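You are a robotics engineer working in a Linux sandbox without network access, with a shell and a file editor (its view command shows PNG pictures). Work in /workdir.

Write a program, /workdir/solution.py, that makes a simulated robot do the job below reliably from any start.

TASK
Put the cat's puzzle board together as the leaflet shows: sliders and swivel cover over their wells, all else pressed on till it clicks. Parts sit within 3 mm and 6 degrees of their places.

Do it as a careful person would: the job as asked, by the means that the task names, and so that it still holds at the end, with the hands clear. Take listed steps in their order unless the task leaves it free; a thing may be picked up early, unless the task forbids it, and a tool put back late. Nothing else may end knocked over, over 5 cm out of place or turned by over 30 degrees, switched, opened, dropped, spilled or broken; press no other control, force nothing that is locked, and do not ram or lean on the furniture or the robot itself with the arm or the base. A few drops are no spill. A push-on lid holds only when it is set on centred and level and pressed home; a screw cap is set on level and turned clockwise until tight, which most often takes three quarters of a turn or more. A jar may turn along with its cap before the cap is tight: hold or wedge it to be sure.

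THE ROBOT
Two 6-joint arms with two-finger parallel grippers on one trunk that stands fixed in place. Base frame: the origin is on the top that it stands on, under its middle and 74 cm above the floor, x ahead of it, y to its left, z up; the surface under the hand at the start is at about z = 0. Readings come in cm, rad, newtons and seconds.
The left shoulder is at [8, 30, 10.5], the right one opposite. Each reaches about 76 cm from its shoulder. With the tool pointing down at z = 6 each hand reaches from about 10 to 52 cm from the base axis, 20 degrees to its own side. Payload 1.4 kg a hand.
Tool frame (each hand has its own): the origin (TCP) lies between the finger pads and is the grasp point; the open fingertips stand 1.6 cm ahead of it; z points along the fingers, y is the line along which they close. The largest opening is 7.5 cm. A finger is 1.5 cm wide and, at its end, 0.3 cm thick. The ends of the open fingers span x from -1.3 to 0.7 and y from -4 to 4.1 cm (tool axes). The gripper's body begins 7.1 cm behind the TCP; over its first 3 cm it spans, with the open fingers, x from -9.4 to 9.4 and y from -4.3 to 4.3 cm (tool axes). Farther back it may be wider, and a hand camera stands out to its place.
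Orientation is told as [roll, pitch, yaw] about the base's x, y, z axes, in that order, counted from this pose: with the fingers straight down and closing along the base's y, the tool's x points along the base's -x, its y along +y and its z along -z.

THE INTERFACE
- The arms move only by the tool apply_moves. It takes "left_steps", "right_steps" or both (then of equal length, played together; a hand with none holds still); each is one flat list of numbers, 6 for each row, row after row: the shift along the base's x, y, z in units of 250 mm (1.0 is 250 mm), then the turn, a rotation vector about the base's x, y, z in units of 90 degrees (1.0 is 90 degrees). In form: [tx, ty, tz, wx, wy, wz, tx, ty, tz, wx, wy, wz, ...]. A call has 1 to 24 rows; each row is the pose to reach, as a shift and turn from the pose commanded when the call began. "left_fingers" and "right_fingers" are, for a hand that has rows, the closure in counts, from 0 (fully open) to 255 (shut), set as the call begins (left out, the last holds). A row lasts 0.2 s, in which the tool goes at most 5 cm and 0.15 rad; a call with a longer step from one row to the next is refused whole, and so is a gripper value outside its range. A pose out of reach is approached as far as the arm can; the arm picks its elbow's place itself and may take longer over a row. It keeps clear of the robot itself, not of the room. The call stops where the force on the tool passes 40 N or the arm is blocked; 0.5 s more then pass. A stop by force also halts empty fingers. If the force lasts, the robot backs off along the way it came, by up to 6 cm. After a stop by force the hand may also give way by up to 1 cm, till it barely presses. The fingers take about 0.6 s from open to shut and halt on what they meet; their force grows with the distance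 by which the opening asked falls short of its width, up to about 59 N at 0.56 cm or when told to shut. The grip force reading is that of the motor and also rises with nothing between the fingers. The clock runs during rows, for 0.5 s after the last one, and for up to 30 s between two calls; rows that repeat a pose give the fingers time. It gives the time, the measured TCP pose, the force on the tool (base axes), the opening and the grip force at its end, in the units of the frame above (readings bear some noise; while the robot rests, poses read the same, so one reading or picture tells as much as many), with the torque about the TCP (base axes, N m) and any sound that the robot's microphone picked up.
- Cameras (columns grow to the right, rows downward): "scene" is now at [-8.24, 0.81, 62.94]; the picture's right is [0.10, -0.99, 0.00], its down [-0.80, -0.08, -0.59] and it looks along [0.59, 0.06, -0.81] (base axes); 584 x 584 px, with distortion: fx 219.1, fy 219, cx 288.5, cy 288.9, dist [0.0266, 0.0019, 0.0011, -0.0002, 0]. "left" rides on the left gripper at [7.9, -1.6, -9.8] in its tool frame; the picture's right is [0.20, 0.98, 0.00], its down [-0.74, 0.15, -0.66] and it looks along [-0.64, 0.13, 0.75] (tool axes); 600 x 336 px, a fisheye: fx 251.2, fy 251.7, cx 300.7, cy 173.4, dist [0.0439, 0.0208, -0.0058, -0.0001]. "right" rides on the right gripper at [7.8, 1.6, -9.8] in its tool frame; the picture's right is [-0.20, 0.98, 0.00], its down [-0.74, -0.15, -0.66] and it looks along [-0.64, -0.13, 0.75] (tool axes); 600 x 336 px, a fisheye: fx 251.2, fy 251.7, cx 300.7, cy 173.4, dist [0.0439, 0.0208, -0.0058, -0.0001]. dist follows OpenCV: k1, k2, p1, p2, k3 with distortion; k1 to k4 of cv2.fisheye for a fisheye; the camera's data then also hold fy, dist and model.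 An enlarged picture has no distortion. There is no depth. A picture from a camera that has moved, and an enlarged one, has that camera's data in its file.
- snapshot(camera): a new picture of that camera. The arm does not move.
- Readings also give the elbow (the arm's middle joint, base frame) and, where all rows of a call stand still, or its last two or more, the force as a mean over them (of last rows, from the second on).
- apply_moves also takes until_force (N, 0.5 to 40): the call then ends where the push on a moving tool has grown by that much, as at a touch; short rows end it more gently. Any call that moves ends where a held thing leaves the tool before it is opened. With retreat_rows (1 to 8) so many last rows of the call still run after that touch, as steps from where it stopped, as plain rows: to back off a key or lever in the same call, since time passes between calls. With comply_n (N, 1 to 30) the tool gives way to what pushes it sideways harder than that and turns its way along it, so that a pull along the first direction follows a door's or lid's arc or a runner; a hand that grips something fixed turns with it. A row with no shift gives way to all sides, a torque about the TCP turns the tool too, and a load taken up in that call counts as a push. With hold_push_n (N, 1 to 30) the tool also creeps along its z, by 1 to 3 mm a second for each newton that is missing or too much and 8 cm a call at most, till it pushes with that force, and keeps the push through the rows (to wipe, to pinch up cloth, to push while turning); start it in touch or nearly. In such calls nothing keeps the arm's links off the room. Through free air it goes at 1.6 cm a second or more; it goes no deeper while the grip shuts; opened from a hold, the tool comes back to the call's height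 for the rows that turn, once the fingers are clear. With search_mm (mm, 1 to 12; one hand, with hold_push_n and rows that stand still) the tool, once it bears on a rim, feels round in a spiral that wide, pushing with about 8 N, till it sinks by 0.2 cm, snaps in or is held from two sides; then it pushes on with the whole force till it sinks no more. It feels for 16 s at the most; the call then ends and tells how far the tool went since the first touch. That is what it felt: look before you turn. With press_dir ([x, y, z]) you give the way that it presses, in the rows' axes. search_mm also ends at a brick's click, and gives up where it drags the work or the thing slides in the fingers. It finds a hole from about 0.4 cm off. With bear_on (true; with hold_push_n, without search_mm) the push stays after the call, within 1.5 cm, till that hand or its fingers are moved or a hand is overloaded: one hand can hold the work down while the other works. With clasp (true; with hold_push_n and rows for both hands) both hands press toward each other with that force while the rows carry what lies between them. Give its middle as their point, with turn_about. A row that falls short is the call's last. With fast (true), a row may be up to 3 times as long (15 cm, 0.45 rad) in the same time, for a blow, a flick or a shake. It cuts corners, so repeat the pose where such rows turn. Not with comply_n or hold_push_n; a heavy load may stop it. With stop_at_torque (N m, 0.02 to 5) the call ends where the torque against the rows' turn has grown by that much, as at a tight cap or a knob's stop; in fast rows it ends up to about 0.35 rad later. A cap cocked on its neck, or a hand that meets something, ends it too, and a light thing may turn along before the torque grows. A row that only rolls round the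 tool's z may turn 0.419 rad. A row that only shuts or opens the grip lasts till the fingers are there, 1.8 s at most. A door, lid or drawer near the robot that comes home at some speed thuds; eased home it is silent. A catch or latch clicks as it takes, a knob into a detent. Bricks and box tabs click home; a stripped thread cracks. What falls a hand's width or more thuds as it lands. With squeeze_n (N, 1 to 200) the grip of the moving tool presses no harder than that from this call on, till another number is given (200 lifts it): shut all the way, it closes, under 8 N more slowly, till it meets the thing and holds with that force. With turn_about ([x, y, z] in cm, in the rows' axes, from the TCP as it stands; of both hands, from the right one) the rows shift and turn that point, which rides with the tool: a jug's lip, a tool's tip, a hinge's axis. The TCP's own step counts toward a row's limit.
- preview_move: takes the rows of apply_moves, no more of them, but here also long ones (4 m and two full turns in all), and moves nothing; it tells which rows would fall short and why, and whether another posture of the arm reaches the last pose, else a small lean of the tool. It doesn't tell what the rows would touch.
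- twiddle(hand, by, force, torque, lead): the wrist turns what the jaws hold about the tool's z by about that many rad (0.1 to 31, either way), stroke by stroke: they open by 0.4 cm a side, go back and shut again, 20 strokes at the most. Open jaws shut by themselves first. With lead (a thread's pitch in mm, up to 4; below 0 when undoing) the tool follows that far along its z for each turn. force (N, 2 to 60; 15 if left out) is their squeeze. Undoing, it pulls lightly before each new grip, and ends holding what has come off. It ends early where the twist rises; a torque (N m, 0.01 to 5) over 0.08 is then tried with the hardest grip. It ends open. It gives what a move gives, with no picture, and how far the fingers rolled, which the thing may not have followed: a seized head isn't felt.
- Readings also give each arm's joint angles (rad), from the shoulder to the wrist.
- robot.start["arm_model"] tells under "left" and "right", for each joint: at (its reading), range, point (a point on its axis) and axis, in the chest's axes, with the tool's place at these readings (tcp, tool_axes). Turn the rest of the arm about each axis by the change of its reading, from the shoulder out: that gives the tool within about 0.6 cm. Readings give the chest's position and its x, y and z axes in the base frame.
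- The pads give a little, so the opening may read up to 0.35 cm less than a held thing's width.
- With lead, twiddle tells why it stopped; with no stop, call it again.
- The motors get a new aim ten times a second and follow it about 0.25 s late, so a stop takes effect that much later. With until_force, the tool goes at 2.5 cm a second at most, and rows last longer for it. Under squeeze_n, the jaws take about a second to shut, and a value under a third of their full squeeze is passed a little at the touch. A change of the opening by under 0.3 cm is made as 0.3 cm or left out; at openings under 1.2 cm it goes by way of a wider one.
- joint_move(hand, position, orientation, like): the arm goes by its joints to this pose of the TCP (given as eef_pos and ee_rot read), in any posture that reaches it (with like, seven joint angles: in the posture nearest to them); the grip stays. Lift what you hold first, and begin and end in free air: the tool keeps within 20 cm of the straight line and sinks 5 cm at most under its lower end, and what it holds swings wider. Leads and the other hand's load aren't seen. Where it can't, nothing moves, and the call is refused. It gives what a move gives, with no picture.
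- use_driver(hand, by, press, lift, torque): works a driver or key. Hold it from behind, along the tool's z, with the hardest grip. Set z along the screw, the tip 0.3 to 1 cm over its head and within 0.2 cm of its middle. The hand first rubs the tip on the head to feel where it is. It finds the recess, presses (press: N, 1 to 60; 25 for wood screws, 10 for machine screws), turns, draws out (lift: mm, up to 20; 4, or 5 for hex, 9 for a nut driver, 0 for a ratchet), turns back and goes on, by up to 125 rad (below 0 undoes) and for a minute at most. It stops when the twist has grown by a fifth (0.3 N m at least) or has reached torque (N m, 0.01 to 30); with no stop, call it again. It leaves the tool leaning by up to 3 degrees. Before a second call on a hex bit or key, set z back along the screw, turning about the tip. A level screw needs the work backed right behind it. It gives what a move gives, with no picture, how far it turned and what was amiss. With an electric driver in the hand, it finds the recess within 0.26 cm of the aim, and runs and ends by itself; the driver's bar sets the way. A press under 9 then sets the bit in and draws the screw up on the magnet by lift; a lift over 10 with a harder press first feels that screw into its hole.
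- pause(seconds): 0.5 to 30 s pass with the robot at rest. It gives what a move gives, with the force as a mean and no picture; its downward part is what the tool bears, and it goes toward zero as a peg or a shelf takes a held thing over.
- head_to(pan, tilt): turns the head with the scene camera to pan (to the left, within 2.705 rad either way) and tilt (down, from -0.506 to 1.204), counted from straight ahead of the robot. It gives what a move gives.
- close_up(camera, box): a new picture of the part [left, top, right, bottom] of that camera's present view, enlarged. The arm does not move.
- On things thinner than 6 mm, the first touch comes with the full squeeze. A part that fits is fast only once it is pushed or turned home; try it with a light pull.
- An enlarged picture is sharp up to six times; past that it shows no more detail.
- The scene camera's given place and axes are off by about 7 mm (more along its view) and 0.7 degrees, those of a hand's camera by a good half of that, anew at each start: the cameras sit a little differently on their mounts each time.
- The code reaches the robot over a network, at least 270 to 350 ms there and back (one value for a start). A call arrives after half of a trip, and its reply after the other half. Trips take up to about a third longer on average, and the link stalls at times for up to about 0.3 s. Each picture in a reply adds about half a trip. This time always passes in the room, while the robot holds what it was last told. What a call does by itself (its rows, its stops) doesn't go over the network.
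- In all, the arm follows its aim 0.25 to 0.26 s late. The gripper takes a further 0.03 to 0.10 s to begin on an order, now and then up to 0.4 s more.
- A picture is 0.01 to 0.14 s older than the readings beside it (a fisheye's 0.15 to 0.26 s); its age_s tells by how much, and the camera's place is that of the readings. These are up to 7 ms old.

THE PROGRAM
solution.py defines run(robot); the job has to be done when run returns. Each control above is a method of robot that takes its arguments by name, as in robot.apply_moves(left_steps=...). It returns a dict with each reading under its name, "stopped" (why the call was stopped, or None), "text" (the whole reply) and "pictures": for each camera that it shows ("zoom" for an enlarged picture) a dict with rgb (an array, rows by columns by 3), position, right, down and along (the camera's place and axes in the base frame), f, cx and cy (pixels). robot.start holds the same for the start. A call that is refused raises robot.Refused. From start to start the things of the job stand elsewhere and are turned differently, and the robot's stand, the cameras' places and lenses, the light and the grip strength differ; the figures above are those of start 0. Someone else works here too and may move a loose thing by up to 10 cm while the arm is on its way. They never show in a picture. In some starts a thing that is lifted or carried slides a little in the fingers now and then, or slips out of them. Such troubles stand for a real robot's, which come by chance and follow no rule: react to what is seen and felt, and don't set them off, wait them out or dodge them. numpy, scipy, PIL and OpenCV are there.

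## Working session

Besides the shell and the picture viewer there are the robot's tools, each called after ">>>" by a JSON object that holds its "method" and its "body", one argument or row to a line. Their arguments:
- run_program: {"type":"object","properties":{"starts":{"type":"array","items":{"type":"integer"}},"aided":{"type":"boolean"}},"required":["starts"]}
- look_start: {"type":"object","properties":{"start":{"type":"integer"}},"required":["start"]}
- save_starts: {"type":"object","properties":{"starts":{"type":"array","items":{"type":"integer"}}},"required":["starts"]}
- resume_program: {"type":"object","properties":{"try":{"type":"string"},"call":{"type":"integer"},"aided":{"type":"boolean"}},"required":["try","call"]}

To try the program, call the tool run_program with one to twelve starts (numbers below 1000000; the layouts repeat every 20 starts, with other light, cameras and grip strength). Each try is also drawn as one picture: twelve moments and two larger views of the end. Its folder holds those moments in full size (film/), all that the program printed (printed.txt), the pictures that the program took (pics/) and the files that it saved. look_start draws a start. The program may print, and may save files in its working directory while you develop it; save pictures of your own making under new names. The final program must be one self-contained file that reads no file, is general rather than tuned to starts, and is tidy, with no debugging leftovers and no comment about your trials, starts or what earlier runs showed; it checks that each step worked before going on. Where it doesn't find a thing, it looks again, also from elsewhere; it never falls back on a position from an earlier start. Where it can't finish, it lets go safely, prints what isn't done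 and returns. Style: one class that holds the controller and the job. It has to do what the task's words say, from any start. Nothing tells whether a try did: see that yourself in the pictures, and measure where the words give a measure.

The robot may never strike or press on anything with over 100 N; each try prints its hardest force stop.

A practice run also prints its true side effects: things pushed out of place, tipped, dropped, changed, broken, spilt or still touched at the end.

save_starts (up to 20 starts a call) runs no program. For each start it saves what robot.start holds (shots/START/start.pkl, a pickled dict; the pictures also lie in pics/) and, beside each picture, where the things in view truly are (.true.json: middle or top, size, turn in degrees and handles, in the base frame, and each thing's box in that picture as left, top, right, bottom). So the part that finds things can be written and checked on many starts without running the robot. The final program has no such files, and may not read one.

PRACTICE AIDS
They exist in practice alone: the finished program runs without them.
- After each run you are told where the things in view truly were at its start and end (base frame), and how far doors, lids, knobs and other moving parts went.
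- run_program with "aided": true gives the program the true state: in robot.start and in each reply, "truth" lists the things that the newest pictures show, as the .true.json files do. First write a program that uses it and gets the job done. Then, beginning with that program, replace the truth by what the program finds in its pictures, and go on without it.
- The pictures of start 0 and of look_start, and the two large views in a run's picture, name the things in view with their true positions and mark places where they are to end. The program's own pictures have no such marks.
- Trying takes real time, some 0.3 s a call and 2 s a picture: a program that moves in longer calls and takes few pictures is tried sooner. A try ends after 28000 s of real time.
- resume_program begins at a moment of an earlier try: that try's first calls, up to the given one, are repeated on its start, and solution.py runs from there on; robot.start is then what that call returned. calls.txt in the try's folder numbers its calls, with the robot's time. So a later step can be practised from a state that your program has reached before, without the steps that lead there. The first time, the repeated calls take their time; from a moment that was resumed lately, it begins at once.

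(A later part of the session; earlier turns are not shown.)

```bash
cd /workdir; cat src/d_arm.py src/e_find.py src/z_dev.py
```

```text
# ---------------------------------------------------------------- arms

def build_of(start, hand):
    """An arm's measures. Its joints are counted as: turn, three bends, side tilt, roll."""
    model = start["arm_model"][hand]
    used = [k for k, axis in enumerate(model["axis"]) if any(axis)]
    at, limits, axes = (np.array(model[key])[used] for key in ("at", "range", "axis"))
    points = np.array(model["point"])[used] + start["chest position"]
    upper, fore = np.diff(points[1:4], axis=0)
    along = np.linalg.lstsq(np.c_[axes[4], -axes[5]], points[5] - points[4], rcond=None)[0]
    wrist = points[4] + along[0] * axes[4]
    side = -np.sign(axes[0, 2])
    limits = (limits - np.array([0, 0, 0, 0, np.pi / 2, 0])[:, None]) * np.array([-side, 1, 1, 1, side, side])[:, None]
    return Record(foot=points[0] * [1, 1, 0], limits=np.sort(limits, 1), side=side,
                  shoulder=(np.linalg.norm((points[1] - points[0])[:2]), points[1, 2]),
                  upper=np.linalg.norm(upper), fore=np.linalg.norm(fore), drop=np.linalg.norm(wrist - points[3]),
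                  crook=angle(upper, fore) - at[2],
                  tool=np.array(model["tool_axes"]) @ (np.add(model["tcp"], start["chest position"]) - wrist))


def skeleton(build, q):
    """The shoulder, the elbow, the forearm's end and the wrist."""
    bends = np.stack([q[..., 1], q[..., 1] + q[..., 2] + build.crook, q[..., 1:4].sum(-1)], -1)
    links = np.stack([np.sin(bends), 0 * bends, np.cos(bends)], -1) * [[build.upper], [build.fore], [build.drop]]
    flat = np.cumsum(np.insert(links, 0, [build.shoulder[0], 0, build.shoulder[1]], -2), -2)
    return build.foot + flat @ np.swapaxes(about(Z, q[..., 0]), -1, -2)


def forward(build, q):
    R = about(Z, q[..., 0]) @ about(Y, q[..., 1:4].sum(-1) - np.pi) @ about(X, q[..., 4]) @ about(Z, q[..., 5]) @ DOWN
    return pose(R, skeleton(build, q)[..., 3, :] + R @ build.tool)


def inverse(build, T):
    """The joint angles for tool poses; out of reach, the elbow's angle falls under its range."""
    wrist = T[..., :3, 3] - T[..., :3, :3] @ build.tool - build.foot
    yaw = np.arctan2(wrist[..., 1], wrist[..., 0])
    R = about(Z, -yaw) @ T[..., :3, :3] @ DOWN
    pitch = np.arctan2(R[..., 0, 2], R[..., 2, 2])
    r = np.hypot(wrist[..., 0], wrist[..., 1]) + build.drop * np.sin(pitch) - build.shoulder[0]
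    z = wrist[..., 2] + build.drop * np.cos(pitch) - build.shoulder[1]
    a, b = build.upper, build.fore
    bend = np.arccos(np.clip((r * r + z * z - a * a - b * b) / (2 * a * b), -1, 1))
    lean = np.arctan2(r, z) - np.arctan2(b * np.sin(bend), a + b * np.cos(bend))
    elbow = np.where(bend > 0, bend - build.crook, -1)
    return np.stack([yaw, lean, elbow, np.pi + pitch - lean - elbow, np.arcsin(np.clip(-R[..., 1, 2], -1, 1)),
                     np.arctan2(R[..., 1, 0], R[..., 1, 1])], -1)


def flawed(build, errors, q):
    """The tool's true pose, given the errors of the arm's foot (6) and of its joints' zeros (6)."""
    return footing(build, errors) @ forward(build, q + errors[6:12])


def footing(build, errors):
    return moved(shift(build.foot), errors[:6]) @ shift(-build.foot)


def links(build, q):
    """Rough solids (shape, pose, margin) round an arm, for what it hides."""
    joints = np.vstack([build.foot, skeleton(build, q)])
    return [(solid([lathe([(4.3, -3), (4.3, np.linalg.norm(b - a) + 3)], n=8)]), pose(swing(Z, b - a), a), 0.5)
            for a, b in zip(joints, joints[1:])]


# ---------------------------------------------------------------- searching a picture

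CELL, CORNER, CELLS = 0.125, np.array([2.0, -68.0]), (1088, 544)


def grid(xs, ys, z, step):
    x, y = np.meshgrid(np.arange(*xs, step), np.arange(*ys, step), indexing="ij")
    return np.stack([x, y, np.full(x.shape, z)], -1)


def overhead(view, others, z):
    """The view thrown on a level plane (rows run along x), and where that plane is in sight."""
    plane = grid(*np.c_[CORNER, CORNER + np.multiply(CELLS[::-1], CELL)], z, 4 * CELL) + [1.5 * CELL, 1.5 * CELL, 0]
    clear = in_sight(view, plane.reshape(-1, 3), others).reshape(plane.shape[:2])
    rgb = cv2.remap(view.image, cv2.resize(np.float32(pixels(view, plane)), CELLS), None, cv2.INTER_LINEAR)
    return Record(view=view, z=z, rgb=rgb, clear=cv2.resize(np.float32(clear), CELLS) > 0.9)


def sweep(top, colour, corners, xs, ys, yaws):
    """The level pose, within these bounds, at which the lines through the corners best bound a colour.

    The corners go round the thing anticlockwise. Gives the pose and a score of up to 1.
    """
    half = int(np.abs(corners).max() * 1.3 / CELL)
    first = np.int32((np.array([xs[0], ys[0]]) - CORNER) / CELL) - half
    size = np.int32(np.ptp([xs, ys], axis=1) / CELL) + 2 * half + 1
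    like = cv2.GaussianBlur(window(likeness(top.rgb, colour), first, size), (0, 0), 1)
    clear = cv2.erode(window(top.clear, first, size), np.ones((7, 7)))
    best = (None, -np.inf)
    for R in about(Z, yaws):
        score, ends = 0, np.array(corners) @ R[:2, :2].T / CELL
        for a, b in zip(ends, ends[1:]):
            out = np.int32(np.round(2.4 * unit(b - a)[::-1] * [1, -1]))
            step = np.tanh(3 * (np.roll(like, out, (0, 1)) - np.roll(like, -out, (0, 1)))) * clear
            line = cv2.line(np.zeros((2 * half + 1,) * 2, np.float32), *(np.int32(p[::-1] + half) for p in (a, b)), 1)
            score = score + cv2.matchTemplate(step, line, cv2.TM_CCORR)
        value = score.max() / np.linalg.norm(np.diff(ends, axis=0), axis=1).sum()
        if value > best[1]:
            cell = np.unravel_index(score.argmax(), score.shape)
            best = pose(R, [*(CORNER + (first + half + cell) * CELL), top.z]), value
    return best


def outline(half_x, half_y):
    return oblong(-half_x, half_x, -half_y, half_y, 0)[[0, 1, 2, 3, 0], :2]


def patches(view, others):
    """An overhead view at the parts' height, with a mask for each of their colours."""
    top = overhead(view, others, 1.5)
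    top.masks = {colour: np.zeros(top.clear.shape, bool) for colour in COLOURS[:-1]}
    for colour, mask in top.masks.items():
        mask[top.clear] = chance(top.rgb[top.clear], colour) > 0.4
    dark = cv2.GaussianBlur(np.where(top.clear, likeness(top.rgb, "black"), 0), (0, 0), 1)
    top.masks["black"] = (dark > 0.15) & (cv2.morphologyEx(dark, cv2.MORPH_TOPHAT, np.ones((33, 33))) > 0.35) \
        & ~np.any(list(top.masks.values()), 0)
    return top


def silhouette(top, shape, T):
    """The solid's shadow on the overhead plane, as a mask and the cell of its first corner."""
    eye = top.view.T[:3, 3]
    rays = apply(T, shape.points) - eye
    cells = ((eye + rays * (top.z - eye[2]) / np.minimum(rays[:, 2:], -1))[:, :2] - CORNER) / CELL
    first = np.floor(cells.min(0)).astype(int) - 5
    mask = np.zeros(np.ceil(cells.max(0)).astype(int) + 6 - first, np.uint8)
    for span in shape.pieces:
        cv2.fillConvexPoly(mask, cv2.convexHull(np.int32(4 * (cells[span] - first)[:, ::-1])), 1, shift=2)
    return mask, first


def window(image, first, size):
    """A part of an image, with zeros where it passes the border."""
    return cv2.warpAffine(np.float32(image), np.float32([[1, 0, -first[1]], [0, 1, -first[0]]]),
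                          (int(size[1]), int(size[0])), flags=cv2.INTER_NEAREST)


def stamp(top, shape, T):
    """Takes the solid's shadow out of further searches."""
    mask, first = silhouette(top, solid([shape.points]) if shape is TUNNEL.shape else shape, T)
    top.clear &= window(cv2.dilate(mask, np.ones((5, 5))), -first, top.clear.shape) == 0


def take_patch(top, colour, most):
    """The largest unexplained patch of a colour, up to an area: its middle, its width and its mask; or None."""
    mask = cv2.morphologyEx(np.uint8(top.masks[colour] & top.clear), cv2.MORPH_OPEN, np.ones((5, 5)))
    _, labels, stats, middles = cv2.connectedComponentsWithStats(mask)
    area = stats[:, cv2.CC_STAT_AREA] * CELL ** 2
    for k in np.argsort(-area):
        if k and 1.2 < area[k] < most:
            return CORNER + middles[k, ::-1] * CELL, stats[k, 2:4].max() * CELL, labels == k


def guesses(top, kind, place, size):
    """Poses of a part near a place whose shadows match its colour's patch, with scores, the best first."""
    shape = kind.shape
    other = np.any([m for colour, m in top.masks.items() if colour != shape.colour], 0)
    reach = int((size / 2 + 2.5 * shape.radius + 1) / CELL)
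    first = np.int32((place - CORNER) / CELL) - reach
    own = window(top.masks[shape.colour] & top.clear, first, [2 * reach] * 2)
    rest = window(~top.masks[shape.colour] & ~other & top.clear, first, [2 * reach] * 2)
    found = []
    for R in kind.rests:
        level = abs(R[2, 2]) > 0.99
        span = (360 / kind.order if kind.order else 1) if level else 360
        for turned in about(Z, np.arange(0, span, 15) * DEG) @ R:
            T = pose(turned, np.r_[place, top.z] - turned @ shape.middle)
            mask, corner = silhouette(top, shape, T)
            if max(mask.shape) >= 2 * reach:
                continue
            band = np.float32(cv2.dilate(mask, np.ones((7, 7))) - mask)
            score = (cv2.matchTemplate(own - rest, np.float32(mask), cv2.TM_CCORR)
                     - 0.7 * cv2.matchTemplate(own, band, cv2.TM_CCORR)) / mask.sum()
            cell = np.array(np.unravel_index(score.argmax(), score.shape))
            found.append((score.max(), shift(np.r_[(first + cell - corner) * CELL, 0]) @ T))
    return sorted(found, key=lambda f: -f[0])


def apart(kind, A, B):
    """The angle between two poses of a part, leaving out turns that make no difference to it."""
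    if not kind.order:
        return angle(A[:3, 2], B[:3, 2])
    return np.linalg.norm(twist_to(A, B @ kind.turns)[:, 3:], axis=1).min()


def nearest_twin(kind, T, like):
    """Of the poses in which a part looks and fits as it does at T, the one turned most like another."""
    if not kind.order:
        return pose(swing(like[:3, 2], T[:3, 2]) @ like[:3, :3], T[:3, 3])
    twins = T @ kind.turns
    return twins[np.linalg.norm(twist_to(like, twins)[:, 3:], axis=1).argmin()]


def middle_of(shape, T):
    return apply(T, [shape.middle])[0]


def gap(points, solids, limit=3.0):
    """The points' distances from the table and from the solids (shape, pose), up to a limit."""
    far = np.minimum(points[..., 2], limit)
    for shape, T in solids:
        near = np.linalg.norm(points - middle_of(shape, T), axis=-1) < shape.radius + limit
        far[near] = np.minimum(far[near], distance(shape, apply(inv(T), points[near]), limit))
    return far


def settle(kind, T, way, ground):
    """T, slid along a downward direction to where the part first rests on the ground."""
    points = apply(T, kind.skin)
    slides = np.outer(np.arange(3.0, -0.05, -0.08) - points[:, 2].min(), way / way[2])
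    sunk = gap(points + slides[:, None], ground, 0.1).min(1) < 0.02
    return shift(slides[sunk.argmax()]) @ T


def recognise(top, kind, place, size, others, ground):
    """The best fit of a part to the patch of its colour at a place, or None."""
    view, shape, tried, best = top.view, kind.shape, [], None
    ranked = guesses(top, kind, place, size)
    for score, T in ranked:
        if len(tried) == 5 or score < max(0.3, ranked[0][0] - 0.15):
            break
        if any(apart(kind, T, other) < 35 * DEG for other in tried):
            continue
        tried.append(T)
        for reach, cov in ((0.6, spread([0.5, 0.5, 0.3], 12)), (0.3, spread([0.4, 0.4, 0.15], 8))):
            T = settle(kind, T, middle_of(shape, T) - view.T[:3, 3], ground)
            found = fit(view, shape, T, cov, others, reach=reach, count=130)
            T = found.T
        tilts = [angle(T[2, :3], R[2]) if kind.order == 1 else abs(angle(T[2, :3], Z) - angle(R[2], Z)) for R in kind.rests]
        found.score = found.match + found.creases + 0.3 * score - 0.15 * min(tilts) + 0.04 * (np.argmin(tilts) == 0)
        found.kind = kind
        if best is None or found.score > best.score:
            best = found
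    return best


def find_parts(view, kinds, others, ground):
    """The parts of these kinds that the view shows, each as a fit with its kind and a score."""
    top, others, parts = patches(view, others), list(others), []
    for at in WELLS:
        stamp(top, WELL, ground[0][1] @ shift([*at, 0]))
    for colour in COLOURS:
        rivals = [kind for kind in kinds if kind.shape.colour == colour]
        for _ in range(8 if rivals else 0):
            patch = take_patch(top, colour, 25 if colour == "black" else 200)
            if patch is None:
                break
            fits = [recognise(top, kind, *patch[:2], others, ground) for kind in rivals]
            best = max(filter(None, fits), key=lambda f: f.score, default=None)
            if best and best.score > 0.55:
                parts.append(best)
                stamp(top, best.kind.shape, best.T)
                others.append((best.kind.shape, best.T, 0.15))
            if not best or best.score <= 0.55 or top.clear[patch[2]].mean() > 0.9:
                top.masks[colour] &= ~patch[2]
    return parts


import pickle, time, os
np.set_printoptions(precision=2, suppress=True, linewidth=170)
DEV = Record(t=0, n=0, truth={}, pic=None, k=0, last=None)
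def log(*a):
    with open("log.txt", "a") as f: print("[%d|%.0f]" % (DEV.n, DEV.t), *a, file=f)
def tw(A, B):
    t = twist_to(A, B); return "%s mm %s deg" % ((t[:3] * 10).round(1), (t[3:] / DEG).round(1))
def said(r):
    return " | ".join(l for l in r["text"].split("\n") if not l.startswith(("left", "right", "chest", "head", "t:")))[:400]
NAMES = {'slider': 'green slider', 'stop block': 'red stop block', 'swivel cover': 'yellow swivel cover', 'pin cap': 'black pin cap', 'tunnel': 'blue tunnel', 'peg': 'purple peg', **{c + ' pot': c + ' treat pot' for c in ('teal', 'yellow', 'orange')}}
def versus(job, p):
    T = [t for t in DEV.last or [] if t["name"] == NAMES[p.kind.name]]
    if not T or "cat puzzle base" not in DEV.truth: return ""
    m = middle_of(p.kind.shape, p.T); m[:2] += np.array(DEV.truth["cat puzzle base"]["centre"][:2]) - job.base[:2, 3]
    t = min(T, key=lambda t: np.linalg.norm(m - t["centre"]))
    return "err %s true tilt %d" % ((m - t["centre"]).round(1), t["tilt"])
def slim(o):
    return [(s if s is not BASE else "BASE", T, m) for s, T, m in o]
def keep(view, items, others, more):
    DEV.k += 1
    meta = {k: v for k, v in vars(view).items() if k != "image"}
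    if more[0] == "scan": more = (*more[:2], [T for _, T in more[2]])
    with open("views.pkl", "ab") as f:
        pickle.dump(dict(n=DEV.n, pic=view.pic, view=meta, mean=view.image.mean((0, 1)), items=[(s.colour, s.radius, T) for s, T in items], others=slim(others), more=more), f)
def dev(robot):
    class W:
        start = robot.start; Refused = robot.Refused
        def __getattr__(self, name):
            def call(**kw):
                r = getattr(robot, name)(**kw); DEV.n += 1; DEV.t = r.get("t", DEV.t)
                for cam in r.get("pictures") or {}: DEV.pic = "%03d_%s" % (DEV.n, cam)
                if r.get("truth"):
                    DEV.last = r["truth"]; DEV.truth.update({t["name"]: t for t in r["truth"]})
                if name != "close_up" and name != "snapshot" and said(r).strip(): log("   said:", said(r))
                with open("calls.pkl", "ab") as f:
                    pickle.dump((name, kw, {k: v for k, v in r.items() if k != "pictures"}), f)
                return r
            return call
    return W()
```

```bash
cd /workdir; sed -n 1,370p src/f_job.py
```

```text
# ---------------------------------------------------------------- the controller and the job

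ROW_UNITS = np.array([25, 25, 25, 90 * DEG, 90 * DEG, 90 * DEG])
PARKED, TUCKED = np.array([1.8, 0.05, 1.55, 1.42, 0, 0]), np.array([0, 0.1, 1.4, 1.2, 0, 0])
# The spread of an arm's errors: its foot's pose, its joints' zeros, its camera's pose on the hand.
ERRORS = np.r_[0.7, 0.7, 0.5, 0.012, 0.012, 0.015, np.full(6, 0.025), np.full(3, 0.35), np.full(3, 0.007)]
HOVER, PLAY = 4.5, 1.5


class PuzzleJob:
    """Finds the parts, turns them upright where need be, and seats them on the base."""

    def __init__(self, robot):
        self.robot, self.steps, self.loose = robot, leaflet_steps(), []
        self.base = self.leaflet = self.scene = None
        self.boards, self.gains, self.arms, self.misses, self.clicked = [], {}, [], [], False
        for hand in ("left", "right"):
            self.arms.append(Record(hand=hand, build=build_of(robot.start, hand), errors=np.zeros(18), held=None,
                                    cov=np.diag(ERRORS ** 2), parked=False, calibrated=False))
        self.note(robot.start)
        for arm in self.arms:
            arm.lens = view_of(robot.start["pictures"][arm.hand])
            arm.mount = inv(forward(arm.build, arm.q)) @ arm.lens.T
            arm.bulk = np.vstack([skin(PALM, 2.4), arm.mount[:3, 3] + [1.3, 0, -1.5] + box(*[-1.5, 1.5] * 3),
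                                  np.linspace([1.5, 0, -10], arm.mount[:3, 3] + [0, 0, -2], 4)])
        self.finger = skin(finger_shape(0), 1.3)

    # ---- moving

    def note(self, reply):
        for arm in self.arms:
            R = Rotation.from_euler("xyz", reply[arm.hand + "_ee_rot"]).as_matrix() @ DOWN
            arm.q = inverse(arm.build, pose(R, reply[arm.hand + "_eef_pos"]))
            arm.opening = reply[arm.hand + "_gripper_width"]
        return reply

    def tool(self, arm, errors=None):
        return flawed(arm.build, arm.errors if errors is None else errors, arm.q)

    def joints(self, arm, tools):
        return inverse(arm.build, inv(footing(arm.build, arm.errors)) @ tools) - arm.errors[6:12]

    def send(self, arm, rows, opening=None, **options):
        """Plays rows (twists from where the hand is), and sets the fingers' opening as they begin."""
        if opening is not None:
            options[arm.hand + "_fingers"] = int(np.clip(255 * (1 - opening / 7.5), 0, 255))
        options[arm.hand + "_steps"] = (np.asarray(rows) / ROW_UNITS).ravel().tolist()
        reply = self.robot.apply_moves(**options)
        arm.parked = False
        self.clicked |= any(sound in line for line in reply["text"].splitlines() if line.startswith("heard")
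                            for sound in ("snap", "click"))
        return self.note(reply)

    def follow(self, arm, path, opening=None):
        """Goes through joint angles, a row each; being stopped on the way is a setback."""
        path = np.vstack([path, path[-1]])
        for chunk in np.array_split(path, -(-len(path) // 22)):
            rows = twist_to(forward(arm.build, arm.q), forward(arm.build, chunk))
            steps = np.linalg.norm(np.diff(rows, axis=0, prepend=0).reshape(-1, 2, 3), axis=2)
            reply = self.send(arm, rows, opening, fast=bool((steps > [4.9, 0.148]).any()))
            if reply["stopped"]:
                raise RuntimeError(f"the {arm.hand} arm was stopped: {reply['stopped']}")

    def line(self, arm, T, pace=1.2, aim_first=False, **options):
        """Takes the tool straight to a pose, at a pace in cm a row; with aim_first, all but its height early."""
        twist = twist_to(forward(arm.build, arm.q), forward(arm.build, self.joints(arm, T)))
        count = int(min(max(np.linalg.norm(twist[:3]) / pace, np.linalg.norm(twist[3:]) / 0.08), 20)) + 1
        rows = np.outer(np.r_[np.arange(1, count + 1) / count, 1], twist)
        if aim_first and np.linalg.norm(twist[3:]) < 0.1 and np.linalg.norm(twist[:2]) < 1:
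            rows[:, [0, 1, 3, 4, 5]] = twist[[0, 1, 3, 4, 5]]
            rows = np.vstack([rows[0] * [1, 1, 0.4, 1, 1, 1], rows])
        return self.send(arm, rows, **options)

    def grip(self, arm, opening):
        self.send(arm, np.zeros((1, 6)), opening)

    def rise(self, arm, height):
        """Lifts the hand, straight up as far as the joints allow, else by the shoulder."""
        T = shift(height * Z) @ self.tool(arm)
        if self.leeway(arm, self.joints(arm, T)) < 0:
            T = flawed(arm.build, arm.errors, self.raised(arm, arm.q, height))
        self.line(arm, T)

    def raised(self, arm, q, height):
        reach = np.linalg.norm((forward(arm.build, q)[:3, 3] - arm.build.foot)[:2])
        return q - [0, min(height / reach, 0.5), 0, 0, 0, 0]

    def spaced(self, arm, corners):
        """Joint angles along the lines through the corners, a row apart and easing at each corner."""
        path, pace = [], np.array([3.0, 0.12] if arm.held else [4.2, 0.13])
        for a, b in zip(corners, corners[1:]):
            tools = forward(arm.build, np.linspace(a, b, 9))
            rate = np.linalg.norm(twist_to(tools[:-1], tools[1:]).reshape(-1, 2, 3), axis=2) / pace
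            count = int(8 * rate.max()) + 1
            marks = np.cumsum(np.r_[0.4, np.ones(count), 0.4])
            path.append(a + np.outer(marks / marks[-1], b - a))
        return np.vstack(path)

    def travel(self, arm, goal, opening=None):
        """Goes to joint angles by the first route that keeps clear, with the other arm out of the way."""
        for other in self.arms:
            if other is not arm and not other.parked and opening != 7.5:
                self.park(other)
        points = self.hand_points(arm, max(arm.opening, opening or 0))
        if arm.held:
            points = np.vstack([points, apply(arm.held.T, arm.held.kind.skin[::3])])
        ends, solids, routes = np.array([arm.q, goal]), self.fixtures(arm) + self.solids(self.loose), []
        tucked = [q * [1, 0, 0, 0, 0, 1] + TUCKED for q in ends]
        for height, detour in ((0, []), (4, []), (9, []), (7, tucked)):
            lifted = [self.raised(arm, q, height) for q in ends]
            path = self.spaced(arm, [arm.q, lifted[0], *detour, lifted[1], goal] if height else ends)
            room = gap(apply(flawed(arm.build, arm.errors, path), points), solids).min(1)
            from_end = np.minimum(np.arange(len(path)), np.arange(len(path))[::-1])
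            routes.append(((room - np.minimum(0.6 + 0.5 * from_end, 2.2)).min(), path))
            if routes[-1][0] > 0:
                break
        log("travel", arm.hand, [round(r[0], 1) for r in routes], len(path))  #D
        self.follow(arm, max(routes, key=lambda route: route[0])[1], opening)

    def park(self, arm, posture=PARKED):
        if not arm.parked:
            self.travel(arm, posture * [arm.build.side, 1, 1, 1, 1, 1], 7.5)
            arm.parked = True

    # ---- what is in the way

    def solids(self, parts):
        return [(part.kind.shape, part.T) for part in parts]

    def seated(self):
        return [(step.kind.shape, self.base @ step.end) for step in self.steps if step.done]

    def ground(self):
        return [] if self.base is None else [(BASE, self.base)] + [(BOARD, T) for T in self.boards]

    def fixtures(self, arm):
        posts = [(POST, shift(p)) for p in [np.zeros(3)] + [other.build.foot for other in self.arms]]
        return posts + self.ground() + self.seated() + ([] if self.leaflet is None else [(LEAFLET, self.leaflet)])

    def hand_points(self, arm, opening):
        return np.vstack([self.finger + np.outer(np.sign(self.finger[:, 1] + 1e-9), [0, opening / 2, 0]),
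                          self.finger[self.finger[:, 1] == 0] - [0, opening / 2, 0], arm.bulk])

    def leeway(self, arm, q):
        """How far joint angles are from the joints' limits, and the elbow from being straight."""
        low, high = arm.build.limits.T
        return np.minimum(np.minimum(q - low, high - q).min(-1), (q[..., 2] - 0.5) / 3)

    def effort(self, arm, tools, opening, loose, hover=HOVER, margin=0.25):
        """How awkward tool poses are (inf: not possible), and the poses, raised till the fingertips are clear."""
        shape, tools = tools.shape[:-2], tools.reshape(-1, 4, 4).copy()
        lean = np.arccos(np.clip(-tools[:, 2, 2], -1, 1))
        cost = np.where(lean < 66 * DEG, (lean / (45 * DEG)) ** 2, np.inf)
        for height in (hover, 0):
            k = np.flatnonzero(cost < np.inf)
            if len(k):
                q = self.joints(arm, shift(height * Z) @ tools[k])
                room = self.leeway(arm, q)
                cost[k] += np.where(room > 0.015, 15 * np.minimum(room - 0.15, 0) ** 2 + 0.04 * q[:, 5] ** 2, np.inf)
        k = np.flatnonzero(cost < np.inf)
        if len(k):
            points, fixtures = self.hand_points(arm, opening), self.fixtures(arm)
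            wanted = margin + np.minimum(0.06 * (1.6 - points[:, 2]), 0.55)
            lift = np.clip(margin - gap(apply(tools[k], points[points[:, 2] > 1.5]), fixtures, 1).min(1), 0, 0.7)
            tools[k, 2, 3] += lift
            cloud = apply(tools[k], points)
            lack = (wanted - gap(cloud, fixtures, margin + 1)).max(1)
            crowding = np.maximum(wanted + 0.15 - gap(cloud + [0, 0, 50], [(s, shift(50 * Z) @ T) for s, T in loose],
                                                      margin + 1), 0).max(1)
            cost[k] += np.where(lack > 0.12, np.inf, 0.5 * lift + np.maximum(lack + 0.4, 0) + 6 * crowding)
        return cost.reshape(shape), tools.reshape(shape + (4, 4))

    # ---- seeing

    def picture(self, camera, lens=None, points=None):
        """A view from a camera; given its whole view (lens) and points, an enlarged view of these."""
        if lens is None:
            picture = self.robot.snapshot(camera=camera)["pictures"][camera]
        else:
            size, uv = np.array(lens.image.shape[1::-1]), pixels(lens, points)
            low, high = np.clip(uv.min(0), 0, size), np.clip(uv.max(0), 0, size)
            half = np.clip((high - low).max() / 2, 45, size.min() / 2)
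            centre = np.clip((low + high) / 2, half, size - half)
            frame = [int(edge) for edge in np.r_[centre - half, centre + half]]
            picture = self.robot.close_up(camera=camera, box=frame)["pictures"]["zoom"]
        return Record(pic=DEV.pic, **vars(view_of(picture, self.gains.get(camera, 1.0))))  #D
        return view_of(picture, self.gains.get(camera, 1.0))

    def balance(self, camera, view, base):
        """Takes the camera's white balance from the base's top."""
        points = apply(base, grid((-15, 15), (-3, 4), 0, 1).reshape(-1, 3))
        white = np.median(sample(view.image, pixels(view, points[in_sight(view, points, ())])), 0)
        view.image *= white.mean() / white
        self.gains[camera] = self.gains.get(camera, 1.0) * white.mean() / white

    def eye(self, arm, errors=None):
        errors = arm.errors if errors is None else errors
        return self.tool(arm, errors) @ arm.mount @ moved(np.eye(4), errors[12:])

    def hand_view(self, arm, point=None, radius=0.0):
        """A view from the hand's camera, whole or enlarged round a point."""
        arm.lens.T = self.eye(arm)
        if point is None:
            view = self.picture(arm.hand)
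        else:
            view = self.picture(arm.hand, arm.lens, point + circle(radius, n=8) @ arm.lens.T[:3, :3].T)
        arm.q = inverse(arm.build, view.T @ inv(arm.mount))
        view.T = self.eye(arm)
        return view

    def in_front(self, arm):
        """What the hand's camera has before it: the fingers, the palm and what they hold."""
        tool = self.tool(arm)
        held = [(arm.held.kind.shape, tool @ arm.held.T, 0.35)] if arm.held else []
        return [(finger_shape(arm.opening), tool, 0.12), (PALM, tool, 0.2)] + held

    def locate(self, arm, view, shape, T, cov, others, carried=False, rough=False, least=0.6):
        """Fits a thing in a hand's view, and learns from the surprise how the arm errs."""
        def appears(errors):
            place = self.tool(arm, errors) @ inv(self.tool(arm)) @ T if carried else T
            return view.T @ inv(self.eye(arm, errors)) @ place

        J = np.column_stack([twist_to(T, appears(arm.errors + step)) for step in 1e-4 * np.eye(18)]) / 1e-4
        cov = cov + J @ (arm.cov + np.diag(np.r_[np.zeros(6), np.full(6, 0.003), np.zeros(6)] ** 2)) @ J.T
        found = fit(view, shape, T, cov, others, count=260)
        if rough or found.match < 0.8:
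            second = fit(view, shape, T, cov, others, rough_fit(view, shape, T, cov, others), 0.6, 260)
            found = max(found, fit(view, shape, T, cov, others, second.T, 0.4, 260), key=lambda f: f.match)
        found.ok = found.match > least
        keep(view, [(shape, found.T)], others, (shape.colour, T, cov, found, arm.q, arm.hand, carried))  #D
        log("locate", arm.hand, shape.colour, "match %.2f share %.2f" % (found.match, found.share), "surprise", tw(T, found.T))  #D
        if found.match > 0.8:
            stiff, link = np.linalg.inv(cov), arm.cov @ J.T
            arm.errors = arm.errors + link @ stiff @ twist_to(T, found.T)
            arm.cov = arm.cov - link @ (stiff - stiff @ found.cov @ stiff) @ link.T + np.diag((0.004 * ERRORS) ** 2)
            found.T, view.T = self.eye(arm) @ inv(view.T) @ found.T, self.eye(arm)
        return found

    def base_seen(self, arm, view, hiding=(), rough=False):
        """The base's pose as the hand sees it from where it is."""
        others = self.in_front(arm) + [(*s, 0.25) for s in self.seated() + self.solids(self.loose) + list(hiding)]
        found = self.locate(arm, view, BASE, self.base, spread([0.04, 0.04, 0.01], [0.03, 0.03, 0.1]), others,
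                            rough=rough, least=0.8 if rough else 0.6)
        if not found.ok:
            raise RuntimeError("the base isn't seen where it was")
        return found.T

    def look_at(self, arm, point, heading=0.0):
        """Brings the hand's camera over a point, if it can, with its wrist turned near a heading."""
        toward = np.arctan2(*(point - arm.build.foot)[1::-1])
        spins = np.arange(-90, 91, 30) * DEG
        R = (about(Z, toward) @ about(Y, np.arange(-60, 11, 10) * DEG))[:, None] @ about(Z, spins) @ DOWN
        tools = pose(R, point - R @ [0.5, 0, 10.5])
        cost, tools = self.effort(arm, tools, 6.0, self.solids(self.loose), 0, 2.0)
        cost += (spins - heading) ** 2
        if cost.min() < np.inf:
            self.travel(arm, self.joints(arm, tools.reshape(-1, 4, 4)[cost.argmin()]), 6.0)
        return cost.min() < np.inf

    def calibrate(self, arm):
        """Learns the arm's errors from views of the base, and its camera's place from the fingers."""
        if arm.calibrated:
            return
        good = 0
        for u, v, heading in ((5, 0, 0), (9, 2, 1.2), (2, -3, -1.2), (11, -4, 0), (0, 0, 0.6), (7, 3, -0.6)):
            if good == 3 or not self.look_at(arm, apply(self.base, [[-u * arm.build.side, v, 0]])[0], heading):
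                continue
            view = self.hand_view(arm)
            if arm.hand not in self.gains:
                self.balance(arm.hand, view, self.base)
            for _ in range(2 - good):
                self.locate(arm, view, finger_shape(arm.opening, False), self.tool(arm), spread(0.03, 0.1),
                            [(solid([box(-9, 2, -9, 9, -8, -3.6)]), self.tool(arm), 0)], True, True, 0.5)
            try:
                self.balance(arm.hand, view, self.base_seen(arm, view, rough=True))
                good += 1
            except RuntimeError:
                continue
        log("errors", arm.hand, (arm.errors / ERRORS).round(1))  #D
        if good < 2:
            raise RuntimeError(f"the {arm.hand} hand doesn't find the base")
        arm.calibrated = True

    def scene_view(self, ys, xs=(8, 60)):
        view = self.picture("scene", self.scene.lens, box(*xs, *ys, 0, 5))
        view.T = self.scene.fix @ view.T
        return view

    def find_base(self, hidden):
        """Finds the base from the head's camera; at first sight, it also shows how that camera errs."""
        lens = self.picture("scene")
        first, fix = self.scene is None, np.eye(4) if self.scene is None else self.scene.fix
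        lens.T = fix @ lens.T
        self.scene = Record(lens=lens, fix=fix)
        T, _ = sweep(overhead(lens, hidden, BASE_TOP), "white", outline(17, 11.8), (18, 50), (-24, 24),
                     np.arange(-120, -59, 3) * DEG)
        if first:
            self.balance("scene", lens, T)
        view = self.scene_view(T[1, 3] + np.array([-22, 22]), T[0, 3] + np.array([-16, 16]))
        cov = spread(1.0, [1, 1, 3]) if first else spread([0.6, 0.6, 0.02], [0.05, 0.05, 3])
        others = hidden + [(shape, T @ inv(self.base) @ S, 0.5) for shape, S in self.seated()]
        found = fit(view, BASE, T, cov, others, rough_fit(view, BASE, T, cov, others), 0.6)
        found = fit(view, BASE, T, cov, others, found.T, 0.2)
        log("base", "match %.2f" % found.match, None if first else tw(self.base, found.T))  #D
        if found.match < 0.6:
            self.scene = None if first else self.scene
            raise RuntimeError("the base isn't found")
        self.base = pose(about(Z, np.arctan2(found.T[1, 0], found.T[0, 0])), [*found.T[:2, 3], BASE_TOP])
        if first:
            self.scene.fix = self.base @ inv(found.T)
            lens.T, view.T = self.scene.fix @ lens.T, self.scene.fix @ view.T
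        return view

    def survey(self, posture=PARKED):
        """Looks over the table from the head's camera, with the arms out of its way."""
        for arm in self.arms:
            self.park(arm, posture)
        hidden = [part for arm in self.arms for part in links(arm.build, arm.q) + self.in_front(arm)]
        middle = self.find_base(hidden)
        (x, y), others = self.base[:2, 3], hidden + [(BASE, self.base, 0.6)]
        self.leaflet = shift(-0.5 * X) @ sweep(overhead(self.scene.lens, others, 0), "white", [(0, 21), (0, -21)],
                                               (x + 11, 68), (y - 20, y + 20), np.arange(-12, 13, 1.5) * DEG)[0]
        sides = [self.scene_view(sorted([y + 12 * side, 62 * side])) for side in (1, -1)]
        others.append((LEAFLET, self.leaflet, 0.5))
        self.boards = [sweep(overhead(view, others, BOARD_TOP), "wood", outline(12, 10), (20, 50),
                             sorted([y + 24 * side, y + 45 * side]), np.arange(-9, 10) * DEG)[0]
                       for view, side in zip(sides, (1, -1))]
        for view in [middle] + sides:
            self.scan(view, hidden)

    def scan(self, view, hidden):
        """Brings the list of loose parts up to date with what a view shows."""
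        needed = [step.kind for step in self.steps if not step.done]
        kinds = list({kind.name: kind for kind in needed}.values())
        others = hidden + [(LEAFLET, self.leaflet, 0.3)] + [(*s, 0.4) for s in self.seated()]
        parts = [old for old in self.loose if in_sight(view, apply(old.T, old.kind.skin), others).mean() < 0.8]
        fresh = find_parts(view, kinds, others, self.ground())
        keep(view, self.solids(fresh), others, ("scan", [k.name for k in kinds], self.ground()))  #D
        log("scan", *[f"\n    {p.kind.name} {middle_of(p.kind.shape, p.T).round(1)} tilt {angle(p.T[:3, 2], Z) / DEG:.0f} m{p.match:.2f} sh{p.share:.2f} sc{p.score:.2f} {versus(self, p)}" for p in fresh])  #D
        for part in parts + fresh:
            part.at = middle_of(part.kind.shape, part.T)
            part.trust = part.score * (0.5 + 0.5 * part.share) - 0.25 * self.missed(part.kind, part.at)
        self.loose = []
        for part in sorted(parts + fresh, key=lambda p: -p.trust):
            same = [other for other in self.loose if other.kind is part.kind]
            if len(same) < sum(kind is part.kind for kind in needed) \
                    and all(np.linalg.norm(other.at - part.at) > 1.5 for other in same):
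                self.loose.append(part)

    def of_kind(self, kind, near):
        return sorted((part for part in self.loose if part.kind is kind), key=lambda p: np.linalg.norm(p.at - near))

    def missed(self, kind, point):
        """How often a close look at a point has failed to lead to a part of a kind."""
        return sum(other is kind and np.linalg.norm(at - point) < 2 for other, at in self.misses)

    def inspect(self, kind, point):
        """The part of a kind that a hand's camera shows near a point, or None."""
        for arm in sorted(self.arms, key=lambda arm: np.linalg.norm(point - arm.build.foot) + 10 * arm.parked):
            self.calibrate(arm)
            if self.look_at(arm, point, (0, 1.2, -1.2)[self.missed(kind, point) % 3]):
                for radius in (kind.shape.radius + 5, 0):
                    self.scan(self.hand_view(arm, point if radius else None, radius), self.in_front(arm))
                    for part in self.of_kind(kind, point)[:1]:
                        if np.linalg.norm(part.at - point) < 3:
                            return part
                break
        self.misses.append((kind, point))
```

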